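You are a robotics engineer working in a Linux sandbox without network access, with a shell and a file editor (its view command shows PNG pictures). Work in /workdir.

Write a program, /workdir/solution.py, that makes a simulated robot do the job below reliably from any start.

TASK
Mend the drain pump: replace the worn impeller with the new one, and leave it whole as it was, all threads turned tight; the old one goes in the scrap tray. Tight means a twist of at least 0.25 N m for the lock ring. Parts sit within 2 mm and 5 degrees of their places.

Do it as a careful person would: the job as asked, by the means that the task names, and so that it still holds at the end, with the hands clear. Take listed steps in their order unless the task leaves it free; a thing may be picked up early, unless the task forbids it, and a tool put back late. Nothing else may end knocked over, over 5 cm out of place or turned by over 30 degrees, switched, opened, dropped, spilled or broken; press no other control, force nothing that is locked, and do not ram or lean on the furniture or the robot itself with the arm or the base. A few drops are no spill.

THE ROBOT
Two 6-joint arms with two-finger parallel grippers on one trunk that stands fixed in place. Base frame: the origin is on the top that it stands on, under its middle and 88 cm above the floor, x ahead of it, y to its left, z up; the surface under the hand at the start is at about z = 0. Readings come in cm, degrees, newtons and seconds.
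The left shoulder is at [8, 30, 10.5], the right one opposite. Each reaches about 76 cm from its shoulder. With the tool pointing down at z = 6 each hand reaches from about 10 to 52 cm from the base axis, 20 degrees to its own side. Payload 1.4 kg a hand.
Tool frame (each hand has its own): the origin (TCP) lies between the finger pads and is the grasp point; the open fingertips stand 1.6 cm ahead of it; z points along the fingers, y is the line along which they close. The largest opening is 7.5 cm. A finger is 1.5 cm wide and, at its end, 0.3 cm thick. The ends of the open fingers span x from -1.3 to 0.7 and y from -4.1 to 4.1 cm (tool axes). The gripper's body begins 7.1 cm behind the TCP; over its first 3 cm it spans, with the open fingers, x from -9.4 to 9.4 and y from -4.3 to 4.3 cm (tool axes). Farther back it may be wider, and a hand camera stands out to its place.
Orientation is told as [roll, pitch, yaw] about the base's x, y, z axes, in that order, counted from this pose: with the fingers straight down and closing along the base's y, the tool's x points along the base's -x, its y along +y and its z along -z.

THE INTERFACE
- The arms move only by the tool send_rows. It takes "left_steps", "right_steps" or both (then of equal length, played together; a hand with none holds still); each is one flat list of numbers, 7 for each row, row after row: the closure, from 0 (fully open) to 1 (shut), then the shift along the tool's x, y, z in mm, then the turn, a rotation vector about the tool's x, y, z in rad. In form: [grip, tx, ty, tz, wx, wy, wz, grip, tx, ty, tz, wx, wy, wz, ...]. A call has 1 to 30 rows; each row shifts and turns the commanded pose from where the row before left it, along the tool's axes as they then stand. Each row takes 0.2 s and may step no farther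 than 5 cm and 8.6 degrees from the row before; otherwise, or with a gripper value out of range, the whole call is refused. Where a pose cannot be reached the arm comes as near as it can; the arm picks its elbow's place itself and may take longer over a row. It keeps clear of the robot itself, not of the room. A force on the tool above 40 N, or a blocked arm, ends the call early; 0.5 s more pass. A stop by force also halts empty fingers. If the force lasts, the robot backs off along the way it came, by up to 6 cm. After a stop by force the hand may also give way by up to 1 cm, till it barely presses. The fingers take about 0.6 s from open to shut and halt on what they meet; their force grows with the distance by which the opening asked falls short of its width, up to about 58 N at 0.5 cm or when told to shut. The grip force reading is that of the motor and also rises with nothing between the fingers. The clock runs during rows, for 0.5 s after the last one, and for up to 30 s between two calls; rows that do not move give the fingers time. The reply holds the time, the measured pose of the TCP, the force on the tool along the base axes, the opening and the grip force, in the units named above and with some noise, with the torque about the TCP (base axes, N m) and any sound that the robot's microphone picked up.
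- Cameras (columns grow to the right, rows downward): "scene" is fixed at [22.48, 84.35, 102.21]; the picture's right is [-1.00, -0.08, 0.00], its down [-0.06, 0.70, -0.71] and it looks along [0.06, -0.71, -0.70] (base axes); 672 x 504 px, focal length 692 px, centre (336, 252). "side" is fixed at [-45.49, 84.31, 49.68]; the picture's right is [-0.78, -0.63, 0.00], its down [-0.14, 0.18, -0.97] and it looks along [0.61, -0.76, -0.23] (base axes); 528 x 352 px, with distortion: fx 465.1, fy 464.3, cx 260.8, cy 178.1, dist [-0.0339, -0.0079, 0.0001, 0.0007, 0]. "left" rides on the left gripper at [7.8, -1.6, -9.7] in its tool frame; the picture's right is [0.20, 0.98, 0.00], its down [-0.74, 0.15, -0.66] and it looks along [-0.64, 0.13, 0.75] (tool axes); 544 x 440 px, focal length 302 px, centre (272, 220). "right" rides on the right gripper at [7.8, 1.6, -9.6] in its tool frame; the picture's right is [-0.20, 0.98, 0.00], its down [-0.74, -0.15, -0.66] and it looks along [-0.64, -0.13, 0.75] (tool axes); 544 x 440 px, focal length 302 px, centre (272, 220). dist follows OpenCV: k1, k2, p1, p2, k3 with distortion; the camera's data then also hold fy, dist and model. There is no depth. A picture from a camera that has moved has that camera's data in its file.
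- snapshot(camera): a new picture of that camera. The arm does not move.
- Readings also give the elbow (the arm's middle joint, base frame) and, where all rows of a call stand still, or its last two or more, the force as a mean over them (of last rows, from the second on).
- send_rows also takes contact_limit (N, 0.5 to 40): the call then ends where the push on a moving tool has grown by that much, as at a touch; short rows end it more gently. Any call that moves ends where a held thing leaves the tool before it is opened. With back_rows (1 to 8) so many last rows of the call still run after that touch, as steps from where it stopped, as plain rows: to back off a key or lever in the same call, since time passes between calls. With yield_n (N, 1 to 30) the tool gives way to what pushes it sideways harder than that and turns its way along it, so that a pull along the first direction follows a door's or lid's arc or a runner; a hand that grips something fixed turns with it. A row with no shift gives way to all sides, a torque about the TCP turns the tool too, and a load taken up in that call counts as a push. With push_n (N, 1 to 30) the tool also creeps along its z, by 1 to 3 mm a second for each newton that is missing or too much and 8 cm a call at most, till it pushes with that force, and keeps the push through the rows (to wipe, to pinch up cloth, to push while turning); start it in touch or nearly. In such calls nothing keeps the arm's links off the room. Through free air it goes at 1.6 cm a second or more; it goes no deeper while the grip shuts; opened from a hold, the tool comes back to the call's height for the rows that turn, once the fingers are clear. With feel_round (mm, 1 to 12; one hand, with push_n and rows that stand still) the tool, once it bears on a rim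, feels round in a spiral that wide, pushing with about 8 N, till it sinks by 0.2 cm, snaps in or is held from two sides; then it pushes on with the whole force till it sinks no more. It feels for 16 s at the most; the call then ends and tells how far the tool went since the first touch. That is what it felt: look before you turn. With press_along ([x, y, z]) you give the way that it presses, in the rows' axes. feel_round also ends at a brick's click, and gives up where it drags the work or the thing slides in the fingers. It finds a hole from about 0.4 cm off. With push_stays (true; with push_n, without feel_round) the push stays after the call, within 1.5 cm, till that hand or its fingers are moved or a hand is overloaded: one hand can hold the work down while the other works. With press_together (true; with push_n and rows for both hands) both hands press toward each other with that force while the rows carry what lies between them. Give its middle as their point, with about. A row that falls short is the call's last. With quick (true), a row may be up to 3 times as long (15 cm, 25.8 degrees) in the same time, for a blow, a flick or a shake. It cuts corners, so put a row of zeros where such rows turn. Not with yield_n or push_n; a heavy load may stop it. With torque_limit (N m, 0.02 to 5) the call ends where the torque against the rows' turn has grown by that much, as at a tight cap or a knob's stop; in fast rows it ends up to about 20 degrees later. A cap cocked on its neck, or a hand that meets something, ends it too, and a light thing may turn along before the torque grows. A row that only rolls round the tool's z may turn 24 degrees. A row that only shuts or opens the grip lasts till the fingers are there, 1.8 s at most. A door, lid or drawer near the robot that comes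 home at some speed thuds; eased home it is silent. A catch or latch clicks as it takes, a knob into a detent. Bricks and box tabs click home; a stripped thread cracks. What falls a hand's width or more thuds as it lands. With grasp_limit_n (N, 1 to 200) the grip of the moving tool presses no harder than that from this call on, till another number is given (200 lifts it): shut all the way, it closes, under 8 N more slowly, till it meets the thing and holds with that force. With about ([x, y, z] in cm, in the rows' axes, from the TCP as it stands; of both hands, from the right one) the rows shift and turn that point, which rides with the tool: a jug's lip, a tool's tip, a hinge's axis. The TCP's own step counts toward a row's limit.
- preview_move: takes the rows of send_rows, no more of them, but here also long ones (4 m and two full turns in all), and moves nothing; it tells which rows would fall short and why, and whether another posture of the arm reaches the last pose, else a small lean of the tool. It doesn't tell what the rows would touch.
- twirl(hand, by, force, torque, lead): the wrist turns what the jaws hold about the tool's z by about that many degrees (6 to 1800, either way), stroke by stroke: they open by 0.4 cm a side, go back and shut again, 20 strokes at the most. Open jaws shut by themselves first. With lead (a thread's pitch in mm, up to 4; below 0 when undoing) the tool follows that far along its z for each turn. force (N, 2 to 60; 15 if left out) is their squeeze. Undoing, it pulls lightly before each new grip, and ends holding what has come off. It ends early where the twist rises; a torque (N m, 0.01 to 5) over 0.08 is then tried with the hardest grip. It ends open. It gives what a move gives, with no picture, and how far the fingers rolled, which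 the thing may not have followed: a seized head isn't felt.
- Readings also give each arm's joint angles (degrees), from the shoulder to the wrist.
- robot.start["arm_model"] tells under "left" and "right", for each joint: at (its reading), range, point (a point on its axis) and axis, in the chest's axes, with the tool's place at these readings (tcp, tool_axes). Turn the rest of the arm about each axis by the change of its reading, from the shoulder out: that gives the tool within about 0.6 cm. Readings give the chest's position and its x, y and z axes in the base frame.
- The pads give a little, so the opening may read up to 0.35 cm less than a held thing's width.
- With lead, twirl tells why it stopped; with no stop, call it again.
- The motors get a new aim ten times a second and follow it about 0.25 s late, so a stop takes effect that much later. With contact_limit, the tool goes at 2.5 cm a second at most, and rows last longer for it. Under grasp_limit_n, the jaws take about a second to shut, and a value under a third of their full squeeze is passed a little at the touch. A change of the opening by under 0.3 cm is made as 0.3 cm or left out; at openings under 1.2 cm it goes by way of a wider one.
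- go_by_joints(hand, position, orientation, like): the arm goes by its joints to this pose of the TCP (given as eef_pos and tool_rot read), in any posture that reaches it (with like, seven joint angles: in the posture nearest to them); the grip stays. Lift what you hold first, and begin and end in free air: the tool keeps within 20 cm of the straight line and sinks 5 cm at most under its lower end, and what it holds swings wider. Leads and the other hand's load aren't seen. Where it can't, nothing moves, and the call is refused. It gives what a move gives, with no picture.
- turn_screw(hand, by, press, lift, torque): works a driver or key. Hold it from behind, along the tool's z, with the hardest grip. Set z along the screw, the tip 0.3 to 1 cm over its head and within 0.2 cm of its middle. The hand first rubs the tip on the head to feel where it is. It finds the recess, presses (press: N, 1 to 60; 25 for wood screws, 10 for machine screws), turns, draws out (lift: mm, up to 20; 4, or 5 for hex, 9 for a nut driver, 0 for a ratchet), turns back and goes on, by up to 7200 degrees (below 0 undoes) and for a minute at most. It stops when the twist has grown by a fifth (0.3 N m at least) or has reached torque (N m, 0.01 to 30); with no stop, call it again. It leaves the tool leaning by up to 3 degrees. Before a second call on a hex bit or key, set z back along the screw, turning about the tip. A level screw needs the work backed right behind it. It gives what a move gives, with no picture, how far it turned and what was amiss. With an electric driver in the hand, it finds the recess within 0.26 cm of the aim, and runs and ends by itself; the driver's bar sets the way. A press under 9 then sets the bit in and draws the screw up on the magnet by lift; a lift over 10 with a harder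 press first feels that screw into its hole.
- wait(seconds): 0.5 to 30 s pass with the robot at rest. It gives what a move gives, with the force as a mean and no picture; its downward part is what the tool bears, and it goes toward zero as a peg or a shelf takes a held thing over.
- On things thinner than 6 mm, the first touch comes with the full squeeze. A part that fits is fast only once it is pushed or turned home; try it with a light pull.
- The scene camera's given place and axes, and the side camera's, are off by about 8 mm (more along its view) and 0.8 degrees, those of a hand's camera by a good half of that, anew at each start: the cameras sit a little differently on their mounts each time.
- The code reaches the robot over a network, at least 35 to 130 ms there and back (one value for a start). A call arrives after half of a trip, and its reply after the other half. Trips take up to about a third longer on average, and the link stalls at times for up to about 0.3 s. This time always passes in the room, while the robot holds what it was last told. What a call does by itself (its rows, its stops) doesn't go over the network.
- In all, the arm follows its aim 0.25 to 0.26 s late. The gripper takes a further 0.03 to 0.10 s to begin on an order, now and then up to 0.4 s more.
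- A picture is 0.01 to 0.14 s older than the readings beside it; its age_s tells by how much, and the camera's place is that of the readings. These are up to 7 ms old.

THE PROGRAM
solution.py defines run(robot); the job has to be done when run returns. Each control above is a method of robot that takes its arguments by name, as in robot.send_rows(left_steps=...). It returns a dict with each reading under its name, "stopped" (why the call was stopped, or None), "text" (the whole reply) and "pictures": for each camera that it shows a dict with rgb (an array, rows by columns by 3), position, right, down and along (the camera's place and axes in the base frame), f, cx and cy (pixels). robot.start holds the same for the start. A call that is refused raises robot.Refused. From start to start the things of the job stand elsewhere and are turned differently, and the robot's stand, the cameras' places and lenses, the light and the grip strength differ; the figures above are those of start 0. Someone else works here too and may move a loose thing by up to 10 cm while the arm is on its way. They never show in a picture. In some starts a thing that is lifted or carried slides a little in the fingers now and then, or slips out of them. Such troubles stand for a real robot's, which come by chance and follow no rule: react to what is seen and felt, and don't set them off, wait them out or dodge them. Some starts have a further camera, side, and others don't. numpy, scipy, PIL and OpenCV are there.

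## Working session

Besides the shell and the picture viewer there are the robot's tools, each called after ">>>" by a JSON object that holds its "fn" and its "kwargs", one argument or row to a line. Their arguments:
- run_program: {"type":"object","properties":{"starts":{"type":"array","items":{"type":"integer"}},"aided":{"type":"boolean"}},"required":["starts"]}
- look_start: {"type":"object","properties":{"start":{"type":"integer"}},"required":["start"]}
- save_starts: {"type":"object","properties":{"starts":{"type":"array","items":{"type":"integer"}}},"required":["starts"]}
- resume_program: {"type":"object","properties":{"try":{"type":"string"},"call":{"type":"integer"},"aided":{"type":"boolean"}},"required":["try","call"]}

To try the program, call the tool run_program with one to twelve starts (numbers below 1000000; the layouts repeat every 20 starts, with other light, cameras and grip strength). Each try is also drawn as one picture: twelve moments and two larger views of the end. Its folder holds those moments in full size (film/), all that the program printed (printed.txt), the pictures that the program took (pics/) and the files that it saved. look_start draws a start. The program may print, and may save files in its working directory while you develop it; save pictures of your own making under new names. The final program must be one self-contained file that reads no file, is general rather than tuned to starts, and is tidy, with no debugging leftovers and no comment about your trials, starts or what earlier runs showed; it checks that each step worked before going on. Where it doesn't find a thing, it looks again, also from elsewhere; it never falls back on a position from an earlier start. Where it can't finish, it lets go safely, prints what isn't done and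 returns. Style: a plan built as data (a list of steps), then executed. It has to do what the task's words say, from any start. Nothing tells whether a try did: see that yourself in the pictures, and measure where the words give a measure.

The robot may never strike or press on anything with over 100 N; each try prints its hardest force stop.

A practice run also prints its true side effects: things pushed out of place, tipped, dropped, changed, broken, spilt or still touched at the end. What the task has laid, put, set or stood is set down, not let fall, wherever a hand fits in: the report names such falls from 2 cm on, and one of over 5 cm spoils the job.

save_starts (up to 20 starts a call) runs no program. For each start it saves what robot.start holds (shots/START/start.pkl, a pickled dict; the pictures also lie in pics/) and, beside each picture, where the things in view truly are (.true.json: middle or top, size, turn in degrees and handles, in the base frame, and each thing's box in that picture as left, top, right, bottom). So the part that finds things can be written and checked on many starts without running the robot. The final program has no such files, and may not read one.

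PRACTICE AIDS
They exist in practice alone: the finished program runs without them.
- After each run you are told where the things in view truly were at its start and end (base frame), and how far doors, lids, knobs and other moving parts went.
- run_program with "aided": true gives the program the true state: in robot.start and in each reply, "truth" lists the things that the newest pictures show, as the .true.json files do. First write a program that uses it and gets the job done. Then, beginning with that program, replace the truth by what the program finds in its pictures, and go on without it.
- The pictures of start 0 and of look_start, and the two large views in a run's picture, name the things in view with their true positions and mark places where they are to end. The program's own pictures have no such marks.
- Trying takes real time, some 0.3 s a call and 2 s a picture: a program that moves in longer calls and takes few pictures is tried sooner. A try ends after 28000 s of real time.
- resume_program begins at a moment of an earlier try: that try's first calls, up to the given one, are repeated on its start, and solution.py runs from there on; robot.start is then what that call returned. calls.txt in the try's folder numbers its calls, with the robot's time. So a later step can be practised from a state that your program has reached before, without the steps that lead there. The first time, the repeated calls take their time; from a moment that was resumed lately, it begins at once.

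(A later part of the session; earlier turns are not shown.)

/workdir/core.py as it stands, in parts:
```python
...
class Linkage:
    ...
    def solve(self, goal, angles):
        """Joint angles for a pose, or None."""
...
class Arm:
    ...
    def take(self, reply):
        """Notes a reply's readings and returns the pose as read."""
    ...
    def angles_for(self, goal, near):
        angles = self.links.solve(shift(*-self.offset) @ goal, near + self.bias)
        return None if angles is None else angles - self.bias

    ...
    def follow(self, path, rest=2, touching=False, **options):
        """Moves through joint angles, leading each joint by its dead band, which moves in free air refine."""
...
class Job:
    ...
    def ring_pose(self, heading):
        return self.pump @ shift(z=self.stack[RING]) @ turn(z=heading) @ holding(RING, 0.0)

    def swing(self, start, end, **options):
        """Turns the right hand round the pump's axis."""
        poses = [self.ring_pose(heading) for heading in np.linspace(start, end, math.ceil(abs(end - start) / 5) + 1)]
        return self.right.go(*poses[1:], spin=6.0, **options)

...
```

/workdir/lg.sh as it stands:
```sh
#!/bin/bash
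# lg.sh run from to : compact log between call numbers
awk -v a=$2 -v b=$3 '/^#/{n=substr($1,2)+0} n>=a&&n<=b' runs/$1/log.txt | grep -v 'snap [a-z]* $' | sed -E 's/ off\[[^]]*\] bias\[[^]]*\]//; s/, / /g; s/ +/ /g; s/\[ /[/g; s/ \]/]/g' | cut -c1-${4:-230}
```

```bash
cd /workdir && ./lg.sh 024_start3 160 400 170 | grep -v -E 'File|\^|sight_pump|close_on/go|snap (left|right)' | head -120
```

```text
 sight_load sup39 sh0.64 grasp[0.65 -0.01 3.41] pitch-17.3 at[-2.07 16.75 1.41] ax[0. 0.2]
#161 t261 l pick_up/move_load/go n2 p[30.04 12.37 4.84] F[0.5 -0.4 -2.3] T[0.01 -0.03 0.03] g1.19/20.9 N[30.2 11.4 3.3]y-39t0 
#162 t265 l lower_onto_pump/travel/go n16 p[32.37 -4.32 15.74] F[-3.5 4.2 -2.9] T[-0.05 -0.02 0.01] g1.19/21.7 N[32.2 -5.7 13.9]y-54t0 
 sight_load sup45 sh0.75 grasp[0.7 -0.03 3.37] pitch-17.4 at[0.19 -0.71 12.22] ax[0.2 0.4]
#164 t266 l lower_onto_pump/move_load/go n4 p[32.34 -3.78 14.91] F[2.7 -4.9 1.6] T[0.01 0.04 -0.01] g1.19/21.7 N[31.9 -5.3 13.0]y-54t1 
 sight_load sup43 sh0.71 grasp[0.7 -0.03 3.36] pitch-17.5 at[-0.12 -0.24 11.32] ax[1. -0.8]
#166 t268 l lower_onto_pump/move_load/go n4 p[32.41 -3.69 14.86] F[2.4 -4.8 2.8] T[0.02 0.03 -0.07] g1.19/21.9 N[32.0 -5.3 13.0]y-54t1 
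 sight_load sup43 sh0.71 grasp[0.71 -0.04 3.34] pitch-17.5 at[-0.01 -0.21 11.3] ax[0.6 -0.4]
#168 t269 l lower_onto_pump/move_load/go n4 p[32.42 -3.56 14.6] F[3.0 -4.2 2.7] T[0.0 0.05 -0.06] g1.19/22.0 N[32.0 -5.1 12.8]y-54t1 
 sight_load sup42 sh0.71 grasp[0.71 -0.04 3.32] pitch-17.4 at[0.02 -0.07 11.08] ax[0.1 -0.2]
#170 t273 l lower_onto_pump/move_load/go n14 p[32.31 -3.55 12.18] F[2.4 -3.7 3.1] T[0.03 0.04 -0.05] g1.19/21.5 N[32.0 -5.1 10.4]y-54t1 
 sight_load sup5 sh0.09 grasp[0.71 -0.04 3.32] pitch-17.4 at[-0.05 0.01 8.7] ax[-0.2 0.1]
#172 t274 l grip n3 p[32.32 -3.53 12.18] F[3.9 -3.5 3.6] T[-0.02 0.03 -0.06] g1.15/55.5 N[32.0 -5.0 10.4]y-54t1 
#173 t276 l lower_onto_pump/press_home/bear_down n5 p[32.25 -3.51 12.0] F[0.3 -1.2 10.6] T[-0.03 -0.06 0.01] g1.15/55.8 
#174 t277 l lower_onto_pump/press_home/bear_down n4 p[32.22 -3.48 11.95] F[0.5 -2.5 15.4] T[-0.05 -0.1 0.0] g1.15/56.4 N[32.0 -5.0 10.3]y-54t1 
#175 t279 l lower_onto_pump/press_home/bear_down n4 p[32.16 -3.45 11.82] F[1.1 -0.9 19.4] T[0.01 -0.03 -0.05] g1.15/56.5 N[32.0 -5.0 10.3]y-54t0 heard: snap
#176 t280 l lower_onto_pump/press_home/bear_down n5 p[32.3 -3.5 12.01] F[-2.8 1.3 -0.9] T[-0.03 0.2 -0.02] g1.15/56.3 
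#177 t281 l lower_onto_pump/let_go/relax n1 p[32.24 -3.53 12.03] F[-0.5 -0.5 -0.3] T[0.04 0.21 0.04] g1.15/55.6 
#178 t282 l grip n3 p[32.26 -3.52 12.03] F[-0.1 -0.4 -0.1] T[0.0 0.01 0.03] g2.36/0.1 
#179 t284 l lower_onto_pump/let_go/go n5 p[32.2 -3.4 16.67] F[-3.5 4.7 -2.7] T[-0.06 -0.04 0.02] g2.36/0.1 
 sight_seated [0.05 0.05 8.62] ax[-0.6 -0.3]
#181 t288 l survey/travel/go n17 p[27.07 23.74 19.55] F[1.4 -1.3 1.8] T[0.02 -0.06 0.03] g7.51/0.0 
== 9 fit the coin trap 85s [0.06 -0.34 -0.21 -0.03 0.11 0.08 0.37 0.92 1.06 1.01 0.57 0.68]
#183 t292 r pick_up/travel/go n14 p[41.33 -15.41 8.34] F[2.1 0.9 1.2] T[-0.04 0.07 -0.01] g4.18/0.1 
 sight_loose coin trap [41.25 -15.98 0.7] ax[0.6 0.2] sup82 sh0.93
 sight_loose coin trap [41.32 -16. 0.62] ax[0.3 0.] sup82 sh0.85
 sight_loose coin trap [41.33 -16. 0.63] ax[0.2 0.1] sup80 sh0.80
 sight_loose coin trap [41.27 -15.81 0.6] ax[0.2 0.2] sup73 sh0.77
 sight_loose coin trap [41.27 -15.78 0.63] ax[0.1 0.3] sup70 sh0.76
#193 t300 r grip n3 p[41.49 -15.58 3.53] F[-1.1 -2.2 0.6] T[0.0 0.02 0.05] g2.3/16.4 
 sight_load sup65 sh0.76 grasp[0.33 0.01 2.85] pitch-10.1 at[9.52 -10.36 0.66] ax[-0.2 0.5]
#195 t301 r pick_up/move_load/go n2 p[41.73 -15.55 4.58] F[-1.0 -0.4 -1.6] T[0.02 -0.09 0.01] g2.3/16.0 T[41.9 -15.3 3.2]y-111t0 
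#196 t304 r lower_onto_pump/travel/go n15 p[31.67 -5.38 15.7] F[3.2 2.9 1.6] T[-0.07 0.0 -0.03] g2.3/16.2 T[31.9 -4.8 14.2]y-89t1 
 sight_load sup67 sh0.78 grasp[0.34 -0. 2.85] pitch-10.1 at[-0.07 0.22 12.85] ax[0.3 0.2]
#198 t306 r lower_onto_pump/move_load/go n4 p[31.88 -5.64 14.95] F[3.2 3.4 2.7] T[0.01 0.04 -0.01] g2.3/16.3 T[31.9 -5.0 13.5]y-89t1 
 sight_load sup64 sh0.74 grasp[0.35 0. 2.85] pitch-10.0 at[-0.04 0.09 12.09] ax[0.3 0.2]
#200 t308 r lower_onto_pump/move_load/go n4 p[31.98 -5.68 14.52] F[2.8 2.1 0.7] T[-0.02 0.07 -0.07] g2.3/15.7 T[32.0 -5.0 13.1]y-89t0 
 sight_load sup69 sh0.79 grasp[0.35 0. 2.85] pitch-10.1 at[0.04 0.03 11.67] ax[0.1 -0.1]
#202 t309 r lower_onto_pump/move_load/go n4 p[31.98 -5.62 14.35] F[3.1 2.1 0.9] T[0.02 0.11 0.01] g2.3/17.1 T[32.1 -5.0 12.9]y-89t0 
 sight_load sup71 sh0.82 grasp[0.36 0. 2.84] pitch-10.2 at[0.14 0.03 11.48] ax[-0. -0.1]
#204 t310 r lower_onto_pump/move_load/go n4 p[31.87 -5.55 14.07] F[3.8 1.9 2.1] T[0.0 0.04 -0.01] g2.3/16.9 T[32.1 -5.0 12.6]y-89t0 
 sight_load sup72 sh0.83 grasp[0.37 0. 2.83] pitch-10.3 at[0.09 -0.02 11.2] ax[0.1 0.1]
#206 t312 r lower_onto_pump/move_load/go n4 p[31.82 -5.54 14.03] F[3.3 2.1 1.4] T[-0.01 0.03 0.03] g2.3/16.1 T[32.0 -5.0 12.6]y-89t0 
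 sight_load sup72 sh0.83 grasp[0.36 0. 2.84] pitch-10.3 at[0.06 -0.04 11.17] ax[0.1 0.1]
#208 t314 r lower_onto_pump/move_load/go n8 p[31.77 -5.56 13.08] F[4.4 2.6 2.4] T[-0.04 0.01 0.01] g2.3/16.1 T[32.0 -5.1 11.6]y-89t0 
 sight_load sup75 sh0.86 grasp[0.42 0.02 2.65] pitch-9.5 at[-0.05 -0.11 10.39] ax[-0.4 -0.5]
#210 t315 r lower_onto_pump/let_go/relax n1 p[31.85 -5.64 13.06] F[0.9 1.4 0.8] T[-0.01 0.02 -0.02] g2.3/16.6 
#211 t317 r grip n3 p[31.86 -5.65 13.06] F[1.9 0.7 1.0] T[-0.02 0.04 -0.01] g4.21/0.1 
#212 t318 r lower_onto_pump/let_go/go n4 p[31.79 -5.7 15.61] F[-2.5 -2.6 -2.8] T[0.02 -0.03 -0.02] g4.21/0.0 
 sight_seated [-0.04 -0.04 10.35] ax[0.7 0.8]
== 10 fit the inlet cover 138s [0.06 -0.25 -0.21 0.05 0.23 0.07 0.37 1.16 1.1 0.99 0.55 0.68]
#214 t322 r pick_up/travel/go n15 p[22.29 -16.39 8.47] F[-0.6 0.9 0.7] T[-0.04 0.02 0.05] g5.0/0.0 
 sight_loose inlet cover [22.57 -16.38 0.76] ax[-0.2 0.9] sup126 sh0.84
 sight_loose inlet cover [22.53 -16.25 0.75] ax[-0.1 0.8] sup149 sh0.86
 sight_loose inlet cover [22.49 -16.13 0.75] ax[-0. 0.8] sup159 sh0.86
 sight_loose inlet cover [22.47 -16.13 0.75] ax[-0. 0.8] sup162 sh0.86
#222 t329 r grip n3 p[22.51 -16.18 3.45] F[0.9 0.1 5.5] T[-0.16 0.02 0.02] g3.1/16.4 C[22.8 -16.1 2.7]y-93t0 
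 sight_load sup106 sh0.77 grasp[0.3 -0.01 2.73] pitch-10.0 at[-9.33 -10.68 0.75] ax[0.1 0.5]
#224 t330 r pick_up/move_load/go n2 p[22.83 -16.02 4.81] F[-0.4 -0.1 -1.5] T[0.04 -0.05 -0.01] g3.1/16.4 C[23.1 -15.8 4.0]y-93t1 
#225 t334 r lower_onto_pump/travel/go n17 p[31.75 -5.72 17.78] F[-3.4 -2.9 -2.9] T[0.01 -0.05 -0.03] g3.1/16.3 C[32.0 -5.2 16.9]y-60t0 
 sight_load sup87 sh0.62 grasp[0.39 -0.02 2.48] pitch-8.3 at[-0.03 -0.17 15.38] ax[-1.9 -0.7]
#227 t335 r lower_onto_pump/move_load/go n4 p[31.85 -5.63 16.66] F[-0.4 1.1 1.1] T[-0.03 0.02 -0.05] g3.1/16.6 C[31.9 -5.0 15.8]y-59t1 
 sight_load sup83 sh0.58 grasp[0.41 -0.01 2.44] pitch-8.2 at[-0.17 0.03 14.28] ax[-0.3 -0.3]
#229 t337 r lower_onto_pump/move_load/go n4 p[32.05 -5.67 16.17] F[-0.2 0.7 1.7] T[-0.04 0.05 0.04] g3.1/16.5 C[32.1 -5.0 15.3]y-59t1 
 sight_load sup86 sh0.60 grasp[0.41 -0.01 2.44] pitch-8.2 at[0. -0.03 13.78] ax[-0.3 -0.1]
#231 t338 r lower_onto_pump/move_load/go n4 p[32.05 -5.65 16.04] F[-0.3 0.3 2.0] T[-0.05 0.0 0.01] g3.1/16.3 C[32.1 -5.0 15.2]y-59t1 
 sight_load sup90 sh0.63 grasp[0.41 -0.03 2.44] pitch-8.2 at[0.03 -0.02 13.64] ax[-0.4 0.]
#233 t342 r lower_onto_pump/move_load/go n14 p[31.97 -5.68 13.92] F[2.8 2.7 3.6] T[-0.06 0.03 0.03] g3.1/16.5 C[32.0 -5.1 13.0]y-59t1 
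 sight_load sup92 sh0.65 grasp[0.4 -0.02 2.45] pitch-8.2 at[0. -0.11 11.46] ax[-0.4 -0.4]
#235 t343 r lower_onto_pump/let_go/relax n1 p[31.96 -5.68 13.92] F[0.6 0.7 0.1] T[0.01 0.02 0.0] g3.1/16.5 
#236 t344 r grip n3 p[31.95 -5.66 13.92] F[0.5 0.3 -1.8] T[0.01 0.02 -0.04] g5.0/0.1 C[32.0 -5.1 13.0]y-59t0 
#237 t346 r lower_onto_pump/let_go/go n5 p[31.91 -5.65 17.75] F[-3.3 -2.9 -3.1] T[0.04 -0.01 0.01] g5.0/0.1 
 sight_seated [0.01 -0.01 11.2] ax[-0. 0.2]
== 11 put the lock ring on 194s [-0.05 -0.28 -0.25 0.08 0. 0.06 0.35 1.14 1.02 0.93 0.52 0.75]
#239 t350 r pick_up/travel/go n16 p[28.23 -22.29 7.39] F[-0.8 -0.3 1.4] T[-0.05 0.03 -0.07] g7.51/0.1 
 sight_loose lock ring [27.96 -22.31 0.64] ax[-0. 0.8] sup116 sh0.91
 sight_loose lock ring [27.96 -22.19 0.65] ax[0. 0.7] sup119 sh0.84
 sight_loose lock ring [27.96 -22.13 0.69] ax[0. 0.8] sup120 sh0.81
 sight_loose lock ring [27.96 -22.14 0.73] ax[0.1 0.8] sup123 sh0.83
#247 t357 r grip n3 p[28.16 -21.94 2.55] F[0.1 0.2 3.1] T[-0.08 -0.04 0.03] g5.83/15.8 R[28.5 -21.9 1.9]y-74t0 
 sight_load sup86 sh0.78 grasp[0.15 -0.06 1.96] pitch-12.6 at[-3.84 -16.67 0.71] ax[0.4 0.1]
#249 t358 r pick_up/move_load/go n2 p[28.45 -21.84 3.72] F[0.2 0.0 -2.2] T[-0.03 -0.08 -0.01] g5.83/16.2 R[28.8 -21.8 3.0]y-74t1 
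#250 t362 r lower_onto_pump/travel/go n17 p[31.59 -5.73 18.65] F[-2.7 -2.1 -3.0] T[0.04 -0.03 -0.07] g5.83/16.0 R[31.9 -5.1 17.8]y-50t0 
 sight_load sup88 sh0.80 grasp[0.15 -0.04 1.97] pitch-12.7 at[-0.1 -0.04 16.81] ax[0.3 -0.1]
#252 t364 r lower_onto_pump/move_load/go n4 p[31.61 -5.78 17.88] F[3.3 2.5 1.3] T[0.0 0.04 -0.05] g5.83/16.7 R[31.8 -5.2 17.0]y-50t0 
 sight_load sup85 sh0.78 grasp[0.15 -0.03 1.97] pitch-12.9 at[-0.15 -0.04 16.01] ax[0.8 0.4]
#254 t365 r lower_onto_pump/move_load/go n4 p[31.76 -5.79 17.43] F[2.8 3.7 1.9] T[0.01 0.07 -0.05] g5.83/16.7 R[31.9 -5.1 16.6]y-50t1 
 sight_load sup88 sh0.80 grasp[0.16 -0.03 1.95] pitch-13.0 at[-0.04 -0.01 15.6] ax[0.1 0.]
#256 t367 r lower_onto_pump/move_load/go n4 p[31.76 -5.78 17.11] F[3.0 1.8 1.6] T[0.0 0.06 0.0] g5.83/16.3 R[32.0 -5.1 16.3]y-50t1 
 sight_load sup92 sh0.84 grasp[0.17 -0.03 1.95] pitch-13.1 at[-0.01 0.02 15.27] ax[-0. 0.]
#258 t372 r lower_onto_pump/move_load/go n23 p[31.88 -5.66 12.5] F[2.7 2.5 2.7] T[-0.04 0.02 0.0] g5.78/16.5 T[32.0 -4.9 11.6]y-87t0 C[32.1 -4.9 13.0]y-57t0 R[32.0 -5.0 1
 sight_load sup58 sh0.53 grasp[0.21 0. 1.95] pitch-12.2 at[0.03 0.07 10.6] ax[-0.7 -1.7]
#260 t373 r lower_onto_pump/let_go/relax n1 p[31.85 -5.62 12.49] F[0.0 -0.2 0.0] T[-0.02 -0.02 -0.04] g5.78/16.5 
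#261 t374 r grip n3 p[31.84 -5.61 12.5] F[0.7 -0.1 -0.3] T[0.01 0.0 0.02] g7.47/0.2 R[32.0 -5.0 11.6]y-57t0 
#262 t376 r lower_onto_pump/let_go/go n7 p[31.86 -5.62 18.95] F[-3.0 -3.3 -2.5] T[0.01 -0.02 0.02] g7.47/0.0 
 sight_seated [0.02 0. 10.44] ax[-0.2 0.2]
== 12 turn the lock ring tight 255s [-0.01 -0.35 -0.3 0.04 0.06 0.11 0.36 1.14 1.01 0.94 0.5 0.76]
#264 t378 r round_ring/travel/go n6 p[31.85 -5.57 18.95] F[-2.3 -2.7 -2.7] T[0.05 0.02 0.11] g7.47/0.0 
#266 t380 r tighten_ring/round_ring/go n5 p[31.85 -5.52 15.28] F[-0.2 0.4 2.0] T[-0.03 0.02 -0.06] g7.47/0.1 
#268 t382 r tighten_ring/round_ring/go n5 p[31.89 -5.42 12.87] F[-3.3 -3.2 -1.6] T[0.02 -0.02 -0.03] g7.47/0.0 
#270 t387 r round_ring/swing/go n22 p[31.73 -5.67 12.67] F[2.8 2.5 1.0] T[-0.03 0.06 -0.05] g7.47/0.0 
 sight_seated [-0.08 -0.01 10.49] ax[0. -0.1]
#272 t388 r tighten_ring/stroke/go n3 p[31.95 -5.83 12.4] F[0.6 1.7 0.8] T[-0.04 0.0 -0.01] g7.47/0.0 
#273 t390 r grip n3 p[31.93 -5.89 12.35] F[0.5 1.4 2.4] T[-0.02 -0.03 -0.02] g5.8/31.5 
#274 t395 r stroke/swing/go n24 p[32.07 -5.55 12.68] F[2.5 1.2 0.2] T[0.19 -0.01 0.08] g5.8/31.7 C[32.0 -4.9 13.0]y-57t0 R[32.0 -5.0 11.5]y-167t0 
#275 t397 r grip n3 p[32.05 -5.51 12.68] F[1.2 1.1 0.8] T[0.03 0.01 0.05] g7.51/0.0 
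#276 t402 r tighten_ring/swing/go n24 p[31.95 -5.76 12.47] F[3.1 3.2 1.0] T[0.02 0.07 -0.05] g7.51/0.0 
 sight_seated [-0.05 -0.02 10.41] ax[-0.2 0.1]
#278 t403 r tighten_ring/stroke/go n3 p[31.94 -5.79 12.48] F[3.2 2.8 1.6] T[-0.01 0.01 -0.05] g7.51/0.1 
#279 t405 r grip n3 p[31.91 -5.9 12.48] F[1.4 3.2 1.3] T[-0.06 0.06 -0.01] g5.78/31.0 
#280 t411 r stroke/swing/go n24 p[32.02 -5.59 12.74] F[1.6 0.7 -0.6] T[0.19 -0.05 0.08] g5.8/31.6 R[32.0 -5.0 11.4]y84t0 
#281 t413 r grip n3 p[31.99 -5.57 12.74] F[0.8 0.0 -0.6] T[0.06 -0.02 0.05] g7.49/0.1 
#282 t418 r tighten_ring/swing/go n24 p[32.04 -5.8 12.51] F[2.4 2.5 1.6] T[0.0 0.05 -0.04] g7.49/0.0 
 sight_seated [-0.06 -0.01 10.31] ax[-0.1 -0.]
#284 t419 r tighten_ring/stroke/go n3 p[31.99 -5.85 12.4] F[3.3 2.8 1.6] T[-0.03 0.07 -0.06] g7.49/0.0 
#285 t421 r grip n3 p[31.96 -5.88 12.4] F[3.1 1.3 1.5] T[0.04 0.02 -0.08] g5.8/31.2 
#286 t427 r stroke/swing/go n24 p[31.88 -5.66 12.66] F[-0.7 0.0 0.7] T[0.14 -0.03 0.07] g5.8/31.3 R[32.0 -5.0 11.3]y-25t0 
#287 t429 r grip n3 p[31.93 -5.66 12.65] F[0.9 0.9 0.6] T[0.02 0.0 0.06] g7.51/0.1 
#288 t434 r tighten_ring/swing/go n24 p[31.9 -5.85 12.23] F[3.0 2.6 1.5] T[-0.01 0.06 -0.03] g7.51/0.0 
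 sight_seated [-0.06 -0.01 10.21] ax[-0.4 0.1]
```

```bash
cd /workdir && cp core.py core_v1.py; ./lg.sh 024_start3 289 400 330 | grep -v -E 'File|\^|sight_pump|close_on/go|snap (left|right)|grip n3.*g7|stroke/go' | head -40
```

```text
 sight_seated [-0.06 -0.01 10.21] ax[-0.4 0.1]
#291 t437 r grip n3 p[31.91 -5.9 12.22] F[1.5 0.9 -0.1] T[0.02 -0.01 -0.13] g5.74/32.2 
#292 t444 r stroke/swing/go n24 p[31.97 -5.63 12.5] F[1.1 1.3 -0.1] T[0.14 -0.14 0.06] g5.74/31.9 R[32.0 -5.0 11.2]y-134t0 
#294 t451 r tighten_ring/swing/go n25 p[31.9 -5.77 12.21] F[3.2 2.9 1.7] T[-0.04 0.04 -0.04] g7.51/0.0 
 sight_seated [-0.06 -0.01 10.12] ax[-0.2 -0.1]
#297 t454 r grip n3 p[31.91 -5.88 12.17] F[4.4 4.2 1.9] T[-0.35 0.32 -0.01] g5.74/31.8 
#298 t460 r stroke/swing/go n24 p[31.99 -5.59 12.44] F[1.3 1.7 0.1] T[0.12 -0.08 0.09] g5.76/31.7 R[32.0 -5.0 11.1]y117t0 
#300 t467 r tighten_ring/swing/go n24 p[31.86 -5.79 12.06] F[2.4 1.4 2.0] T[-0.05 0.02 -0.04] g7.45/0.0 
 sight_seated [-0.06 -0.01 10.03] ax[-0.2 -0.1]
#303 t470 r grip n3 p[31.9 -5.89 12.06] F[1.1 2.0 1.0] T[-0.09 0.06 -0.09] g5.81/31.7 
#304 t476 r stroke/swing/go n24 p[32.03 -5.58 12.31] F[-0.6 0.1 0.4] T[0.15 -0.02 0.07] g5.81/31.9 R[32.0 -5.0 11.1]y8t0 
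#306 t483 r tighten_ring/swing/go n25 p[31.85 -5.85 12.05] F[2.2 3.1 0.6] T[-0.01 0.05 -0.05] g7.51/0.0 
 sight_seated [-0.06 -0.02 9.94] ax[0.1 -0.1]
#309 t486 r grip n3 p[31.96 -5.88 11.96] F[-0.9 -1.5 1.8] T[0.0 0.05 0.06] g5.8/32.8 
#310 t491 r stroke/swing/go n24 p[31.89 -5.6 12.2] F[-0.5 -0.2 -1.0] T[-0.03 -0.2 -0.25] g5.8/33.1 C[32.0 -4.9 13.0]y-58t0 R[32.0 -5.0 11.0]y-65t0 stopped in row 17 : the torque grew by the amount asked; RESET
== 13 clear the hands 502s [0. -0.15 0. -0.15 0. 0. 0.35 1.21 1.04 0.94 0.47 0.81]
#312 t496 r survey/travel/go n17 p[26.91 -21.03 22.3] F[0.8 0.4 1.6] T[0.0 -0.08 0.02] g7.49/0.1 
```

View /workdir/runs/024_start3/film.png

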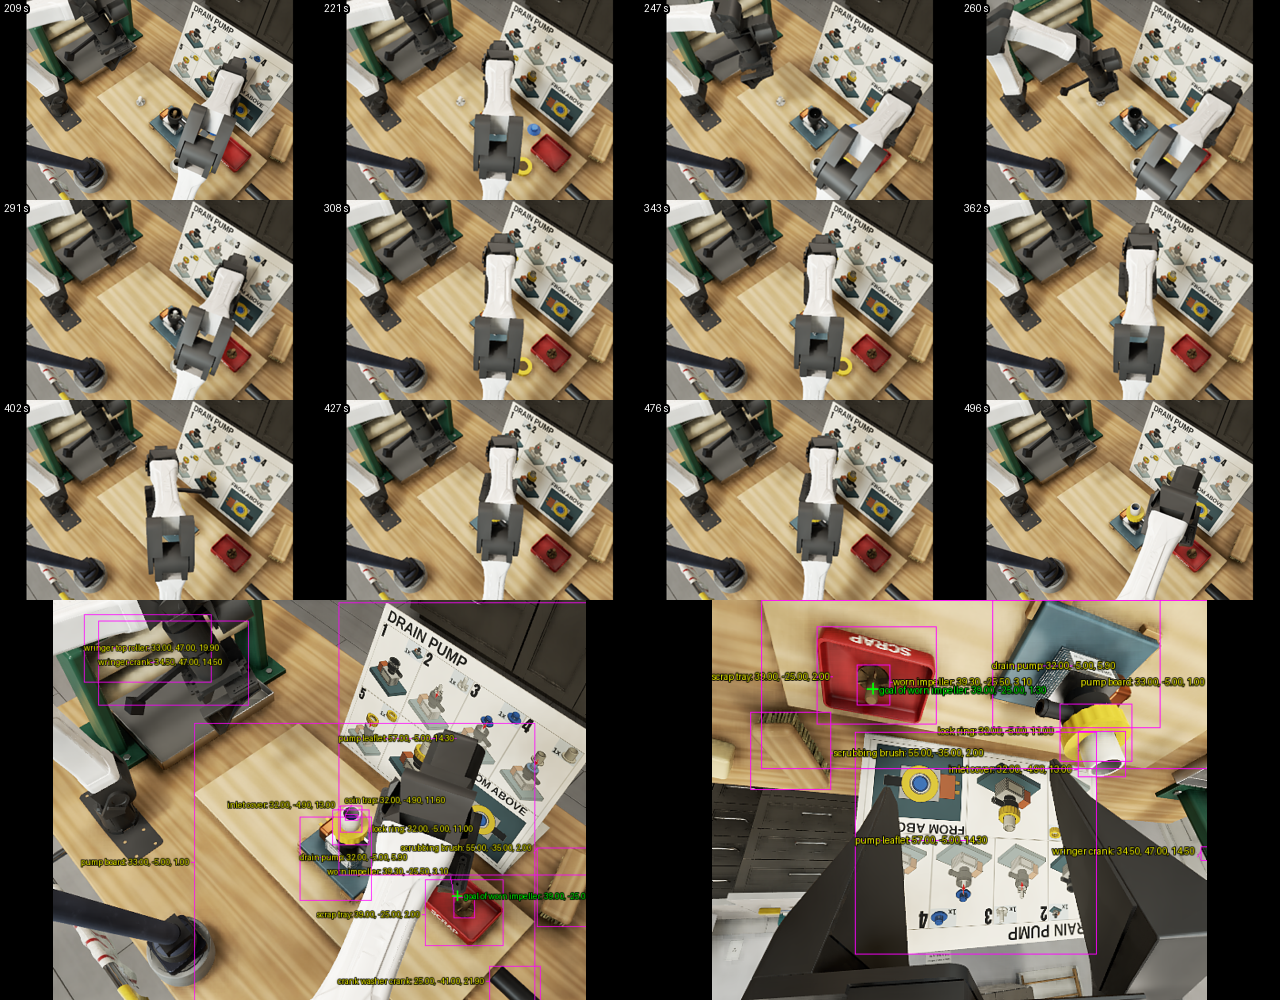

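```bash
cd /workdir && ls runs/024_start3/ck*
cat > s1.py <<'E'
import numpy as np
arm=job.right
r=px.r.start
arm.opening=0.0;arm.squeeze=35;arm.command=arm.take(r);job.stack[c.RING]=10.03
job.swing(145,92,touching=True)
h=92
for k in range(22):
    d=4 if k<5 else 2
    q=arm.angles.copy()
    arm.follow([arm.angles_for(job.ring_pose(h-d),q)],touching=True,rest=2);h-=d
    lag=arm.links.solve(arm.command,arm.angles)-arm.angles
    log('   h',h,'j7',arm.angles[5].round(1),'lag',lag)
    if 'crack' in arm.text: break
E
echo '{"script":"s1.py","ckpt":"024_start3/ck12_263.pkl","call":309}' > devcfg.json
```

```text
runs/024_start3/ck08_141.pkl
runs/024_start3/ck09_182.pkl
runs/024_start3/ck10_213.pkl
runs/024_start3/ck11_238.pkl
runs/024_start3/ck12_263.pkl
runs/024_start3/ck13_311.pkl
```

>>> {"fn": "resume_program", "kwargs": {
  "try": "024_start3",
  "call": 309,
  "aided": true
}}

```text
start 3: the program ran to its end; ended at 516 s after 23 calls; force stops 0; side effects: dp ring is still touched; picture: runs/025_start3/film.png
truly, at the start (base frame, cm): coin trap middle [32.0, -5.0, 11.6], turned -90.0 degrees; inlet cover middle [32.0, -5.0, 13.0], turned -90.0 degrees; new impeller middle [30.3, 11.4, 2.7], turned -39.0 degrees; lock ring middle [32.0, -5.0, 11.0], turned -90.0 degrees; scrap top [39.0, -25.0, 1.3], turned -90.0 degrees; scrap tray middle [39.0, -25.0, 2.0], turned -90.0 degrees; wringer crank middle [34.5, 47.0, 14.5], turned to 0.0 degrees (shut 0.0, open 360.0); scrubbing brush middle [55.0, -35.0, 2.0], turned -165.0 degrees; wringer top roller middle [33.0, 47.0, 19.9], turned to -0.0 degrees (shut 0.0, open 360.0); crank washer crank middle [25.0, -41.0, 21.9], turned to -0.0 degrees (shut 0.0, open 360.0); drain pump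 middle [32.0, -5.0, 5.9], turned -90.0 degrees; pump board middle [33.0, -5.0, 1.0], turned -90.0 degrees; soap bar middle [58.0, -49.0, 1.7], turned -110.0 degrees; pump leaflet middle [57.0, -5.0, 14.3], turned -90.0 degrees; drawer unit top drawer middle [46.2, -47.0, -14.3], slid to 0.0 (shut 0.0, open 42.0); crank washer middle [25.0, -62.2, 12.0], turned 90.0 degrees
truly, at the end (base frame, cm): coin trap middle [32.0, -4.9, 11.6], turned -90.0 degrees; inlet cover middle [32.0, -4.9, 13.0], turned -62.0 degrees; new impeller middle [32.0, -5.0, 10.3], turned -54.0 degrees; lock ring middle [32.0, -5.0, 11.0], turned -70.0 degrees; worn impeller middle [39.3, -25.5, 3.1], turned -127.0 degrees; scrap top [39.0, -25.0, 1.3], turned -90.0 degrees; drain pump middle [32.0, -5.0, 5.9], turned -90.0 degrees; pump board middle [33.0, -5.0, 1.0], turned -90.0 degrees; pump leaflet middle [57.0, -5.0, 14.3], turned -90.0 degrees; scrap tray middle [39.0, -25.0, 2.0], turned -90.0 degrees; wringer top roller middle [33.0, 47.0, 19.9], turned to -0.0 degrees (shut 0.0, open 360.0); wringer crank middle [34.5, 47.0, 14.5], turned to 0.0 degrees (shut 0.0, open 360.0); crank washer crank middle [25.0, -41.0, 21.9], turned to -0.0 degrees (shut 0.0, open 360.0); scrubbing brush middle [55.0, -35.0, 2.0], turned -165.0 degrees
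truly, parts that move: wringer crank turns from 0 (shut) to 360 (open) degrees: 0 at the start, 0 to 0 on the way, 0 at the end; wringer top roller turns from 0 (shut) to 360 (open) degrees: -0 at the start, -0 to -0 on the way, -0 at the end; crank washer crank turns from 0 (shut) to 360 (open) degrees: -0 at the start, -0 to -0 on the way, -0 at the end; drawer unit top drawer slides from 0 (shut) to 420 (open) mm: 0 at the start, 0 to 0 on the way, 0 at the end
done 332 132s
```

```bash
cd /workdir && ./lg.sh 025_start3 0 400 250 | grep -v -E 'File|\^' | sed -E 's/ t[0-9]+ r follow n[0-9]+ p\[[^]]*\]//; s/ [TCNWSP]\[[-0-9. ]*\]y[-0-9]+t[0-9]+//g' | paste - - | cut -c1-220
```

```text
#310 t489 r swing/go n13 p[31.95 -5.77 12.1] F[-2.9 -3.3 0.3] T[-0.07 0.3 0.08] g5.8/32.8 R[32.0 -5.0 11.0]y-46t0 S[39.0 -25.0 2.0	#311 t491 r n3 p[31.93 -5.67 12.07] F[-4.7 -4.9 -0.3] T[0.01 0.04 0.06] g5.8/33.1 R[32.0 
 h 88 j7 -37.5 lag [-0.39 0.25 -0.55 -1.71 -0.63 0.28]	#312 t492 r n3 p[31.92 -5.69 12.1] F[-2.0 -2.4 -1.0] T[-0.14 0.24 0.12] g5.8/32.8 R[32.0 -5.0 11.0]y-54t0 
 h 84 j7 -34.4 lag [-0.37 -0.91 0.22 -1.21 -0.5 0.78]	#313 t493 r n3 p[31.95 -5.66 12.09] F[-4.9 -4.3 -0.5] T[-0.02 -0.04 0.17] g5.8/33.0 R[32.0 -5.0 11.0]y-58t0 
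 h 80 j7 -30.9 lag [-0.41 0.41 -0.79 -0.98 -0.29 0.95]	#314 t494 r n3 p[31.94 -5.63 12.12] F[-3.3 -3.5 -2.4] T[-0.12 0.07 0.37] g5.8/33.8 R[32.0 -5.0 11.0]y-60t0 
 h 76 j7 -28.2 lag [-0.52 -0.29 -0.67 -1.57 -0.49 1.86]	#315 t495 r n3 p[31.96 -5.63 12.11] F[-4.2 -4.7 -1.0] T[-0.03 0.14 0.58] g5.8/33.0 R[32.0 -5.0 11.0]y-63t0 
 h 72 j7 -26.1 lag [-0.68 0.16 -0.94 -1.51 -0.18 3.39]	#316 t496 r n3 p[31.95 -5.62 12.14] F[-1.5 -3.4 -1.0] T[0.05 0.18 0.68] g5.8/33.8 R[32.0 -5.0 11.0]y-64t0 
 h 70 j7 -24.8 lag [-0.77 -0.55 -0.39 -1.28 -0.62 3.86]	#317 t498 r n3 p[31.99 -5.5 12.13] F[-5.1 -5.2 -0.9] T[-0.02 -0.14 0.59] g5.8/33.0 
 h 68 j7 -22.7 lag [-0.76 0.23 -0.5 -1.78 -0.47 3.6]	#318 t499 r n3 p[32.04 -5.47 12.16] F[1.0 0.7 2.4] T[-0.04 -0.01 0.6] g5.8/33.2 
 h 66 j7 -20.9 lag [-0.78 -1.68 1.09 -1.21 -0.19 3.54]	#319 t500 r n3 p[32.03 -5.39 12.12] F[-0.6 -1.3 -0.7] T[-0.04 -0.16 0.52] g5.78/32.4 
 h 64 j7 -18.9 lag [-0.81 -0.88 1.07 -1.08 -0.46 3.32]	#320 t501 r n3 p[32.05 -5.43 12.14] F[1.0 -0.5 0.1] T[-0.02 0.11 0.74] g5.78/32.9 R[32.0 -5.0 11.0]y-65t0 
 h 62 j7 -18.1 lag [-0.89 -1.32 0.8 -0.65 -0.04 4.37]	#321 t503 r n3 p[32.04 -5.42 12.12] F[-2.9 -3.7 -1.0] T[0.02 0.14 0.91] g5.78/33.2 
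 h 60 j7 -17.4 lag [-1.05 0.24 -0.68 0.2 -0.42 5.41]	#322 t504 r n3 p[32.08 -5.36 12.13] F[-3.0 -3.2 -2.6] T[-0.04 0.06 0.87] g5.78/32.7 R[32.0 -5.0 11.0]y-66t0 
 h 58 j7 -15.4 lag [-1.06 0.19 -1.11 0.39 -0.5 5.28]	#323 t505 r n3 p[32.11 -5.35 12.17] F[-2.9 -2.3 -2.4] T[0.07 0.09 0.87] g5.74/31.2 R[32.0 -5.0 11.0]y-67t0 
 h 56 j7 -13.6 lag [-0.96 -0.07 -0.28 0.54 -0.42 5.27]	#324 t506 r n3 p[32.13 -5.37 12.21] F[3.1 1.3 2.8] T[0.03 0.12 1.03] g5.74/31.4 
 h 54 j7 -12.8 lag [-1.16 -1.73 1.24 -1.13 -0.19 6.17]	#325 t507 r n3 p[32.13 -5.34 12.21] F[0.0 1.6 1.4] T[-0.13 0.06 1.11] g5.76/31.3 
 h 52 j7 -11.8 lag [-1.2 -1.72 1.26 -1.05 -0.47 7.04]	#326 t509 r n3 p[32.15 -5.35 12.22] F[2.6 2.5 2.8] T[-0.11 0.08 1.3] g5.76/30.9 R[32.0 -5.0 11.0]y-68t0 
 h 50 j7 -10.9 lag [-1.3 -1.59 1.07 -0.59 -0.13 7.82]	#327 t510 r n3 p[32.15 -5.36 12.21] F[1.9 1.5 1.4] T[0.0 0.14 1.4] g5.76/31.1 R[32.0 -5.0 11.0]y-69t0 
 h 48 j7 -9.9 lag [-1.38 -1.23 1.09 -0.08 -0.44 8.65]	#328 t511 r n3 p[32.32 -5.17 12.23] F[1.9 2.3 4.3] T[-0.11 0.01 0.92] g5.78/32.7 R[32.0 -5.0 11.0]y-70t0 
 h 46 j7 -5.4 lag [-1.03 -1.5 1.04 0.38 -0.27 5.89]	#329 t512 r n3 p[32.4 -5.17 12.24] F[1.3 1.7 3.9] T[-0.03 0.19 0.82] g5.78/32.1 
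 h 44 j7 -2.7 lag [-0.92 -0.53 1.07 1.81 0.41 5.]	#330 t514 r n3 p[32.6 -5.02 12.27] F[3.0 2.3 3.1] T[-0.06 0.05 0.35] g5.69/32.0 
 h 42 j7 1.9 lag [-0.52 -0.69 1.16 2.28 -0.52 2.21]	#331 t515 r n3 p[32.69 -5.01 12.26] F[3.5 1.8 3.3] T[-0.11 0.09 0.42] g5.65/31.2 
 h 40 j7 3.4 lag [-0.48 -0.54 1.17 2.5 -0.43 2.54]	#332 t516 r n3 p[32.78 -4.96 12.26] F[3.1 1.7 3.0] T[-0.03 0.09 0.46] g5.63/28.8 
 h 38 j7 4.8 lag [-0.56 -0.76 1.38 2.55 -0.65 2.88]	
```

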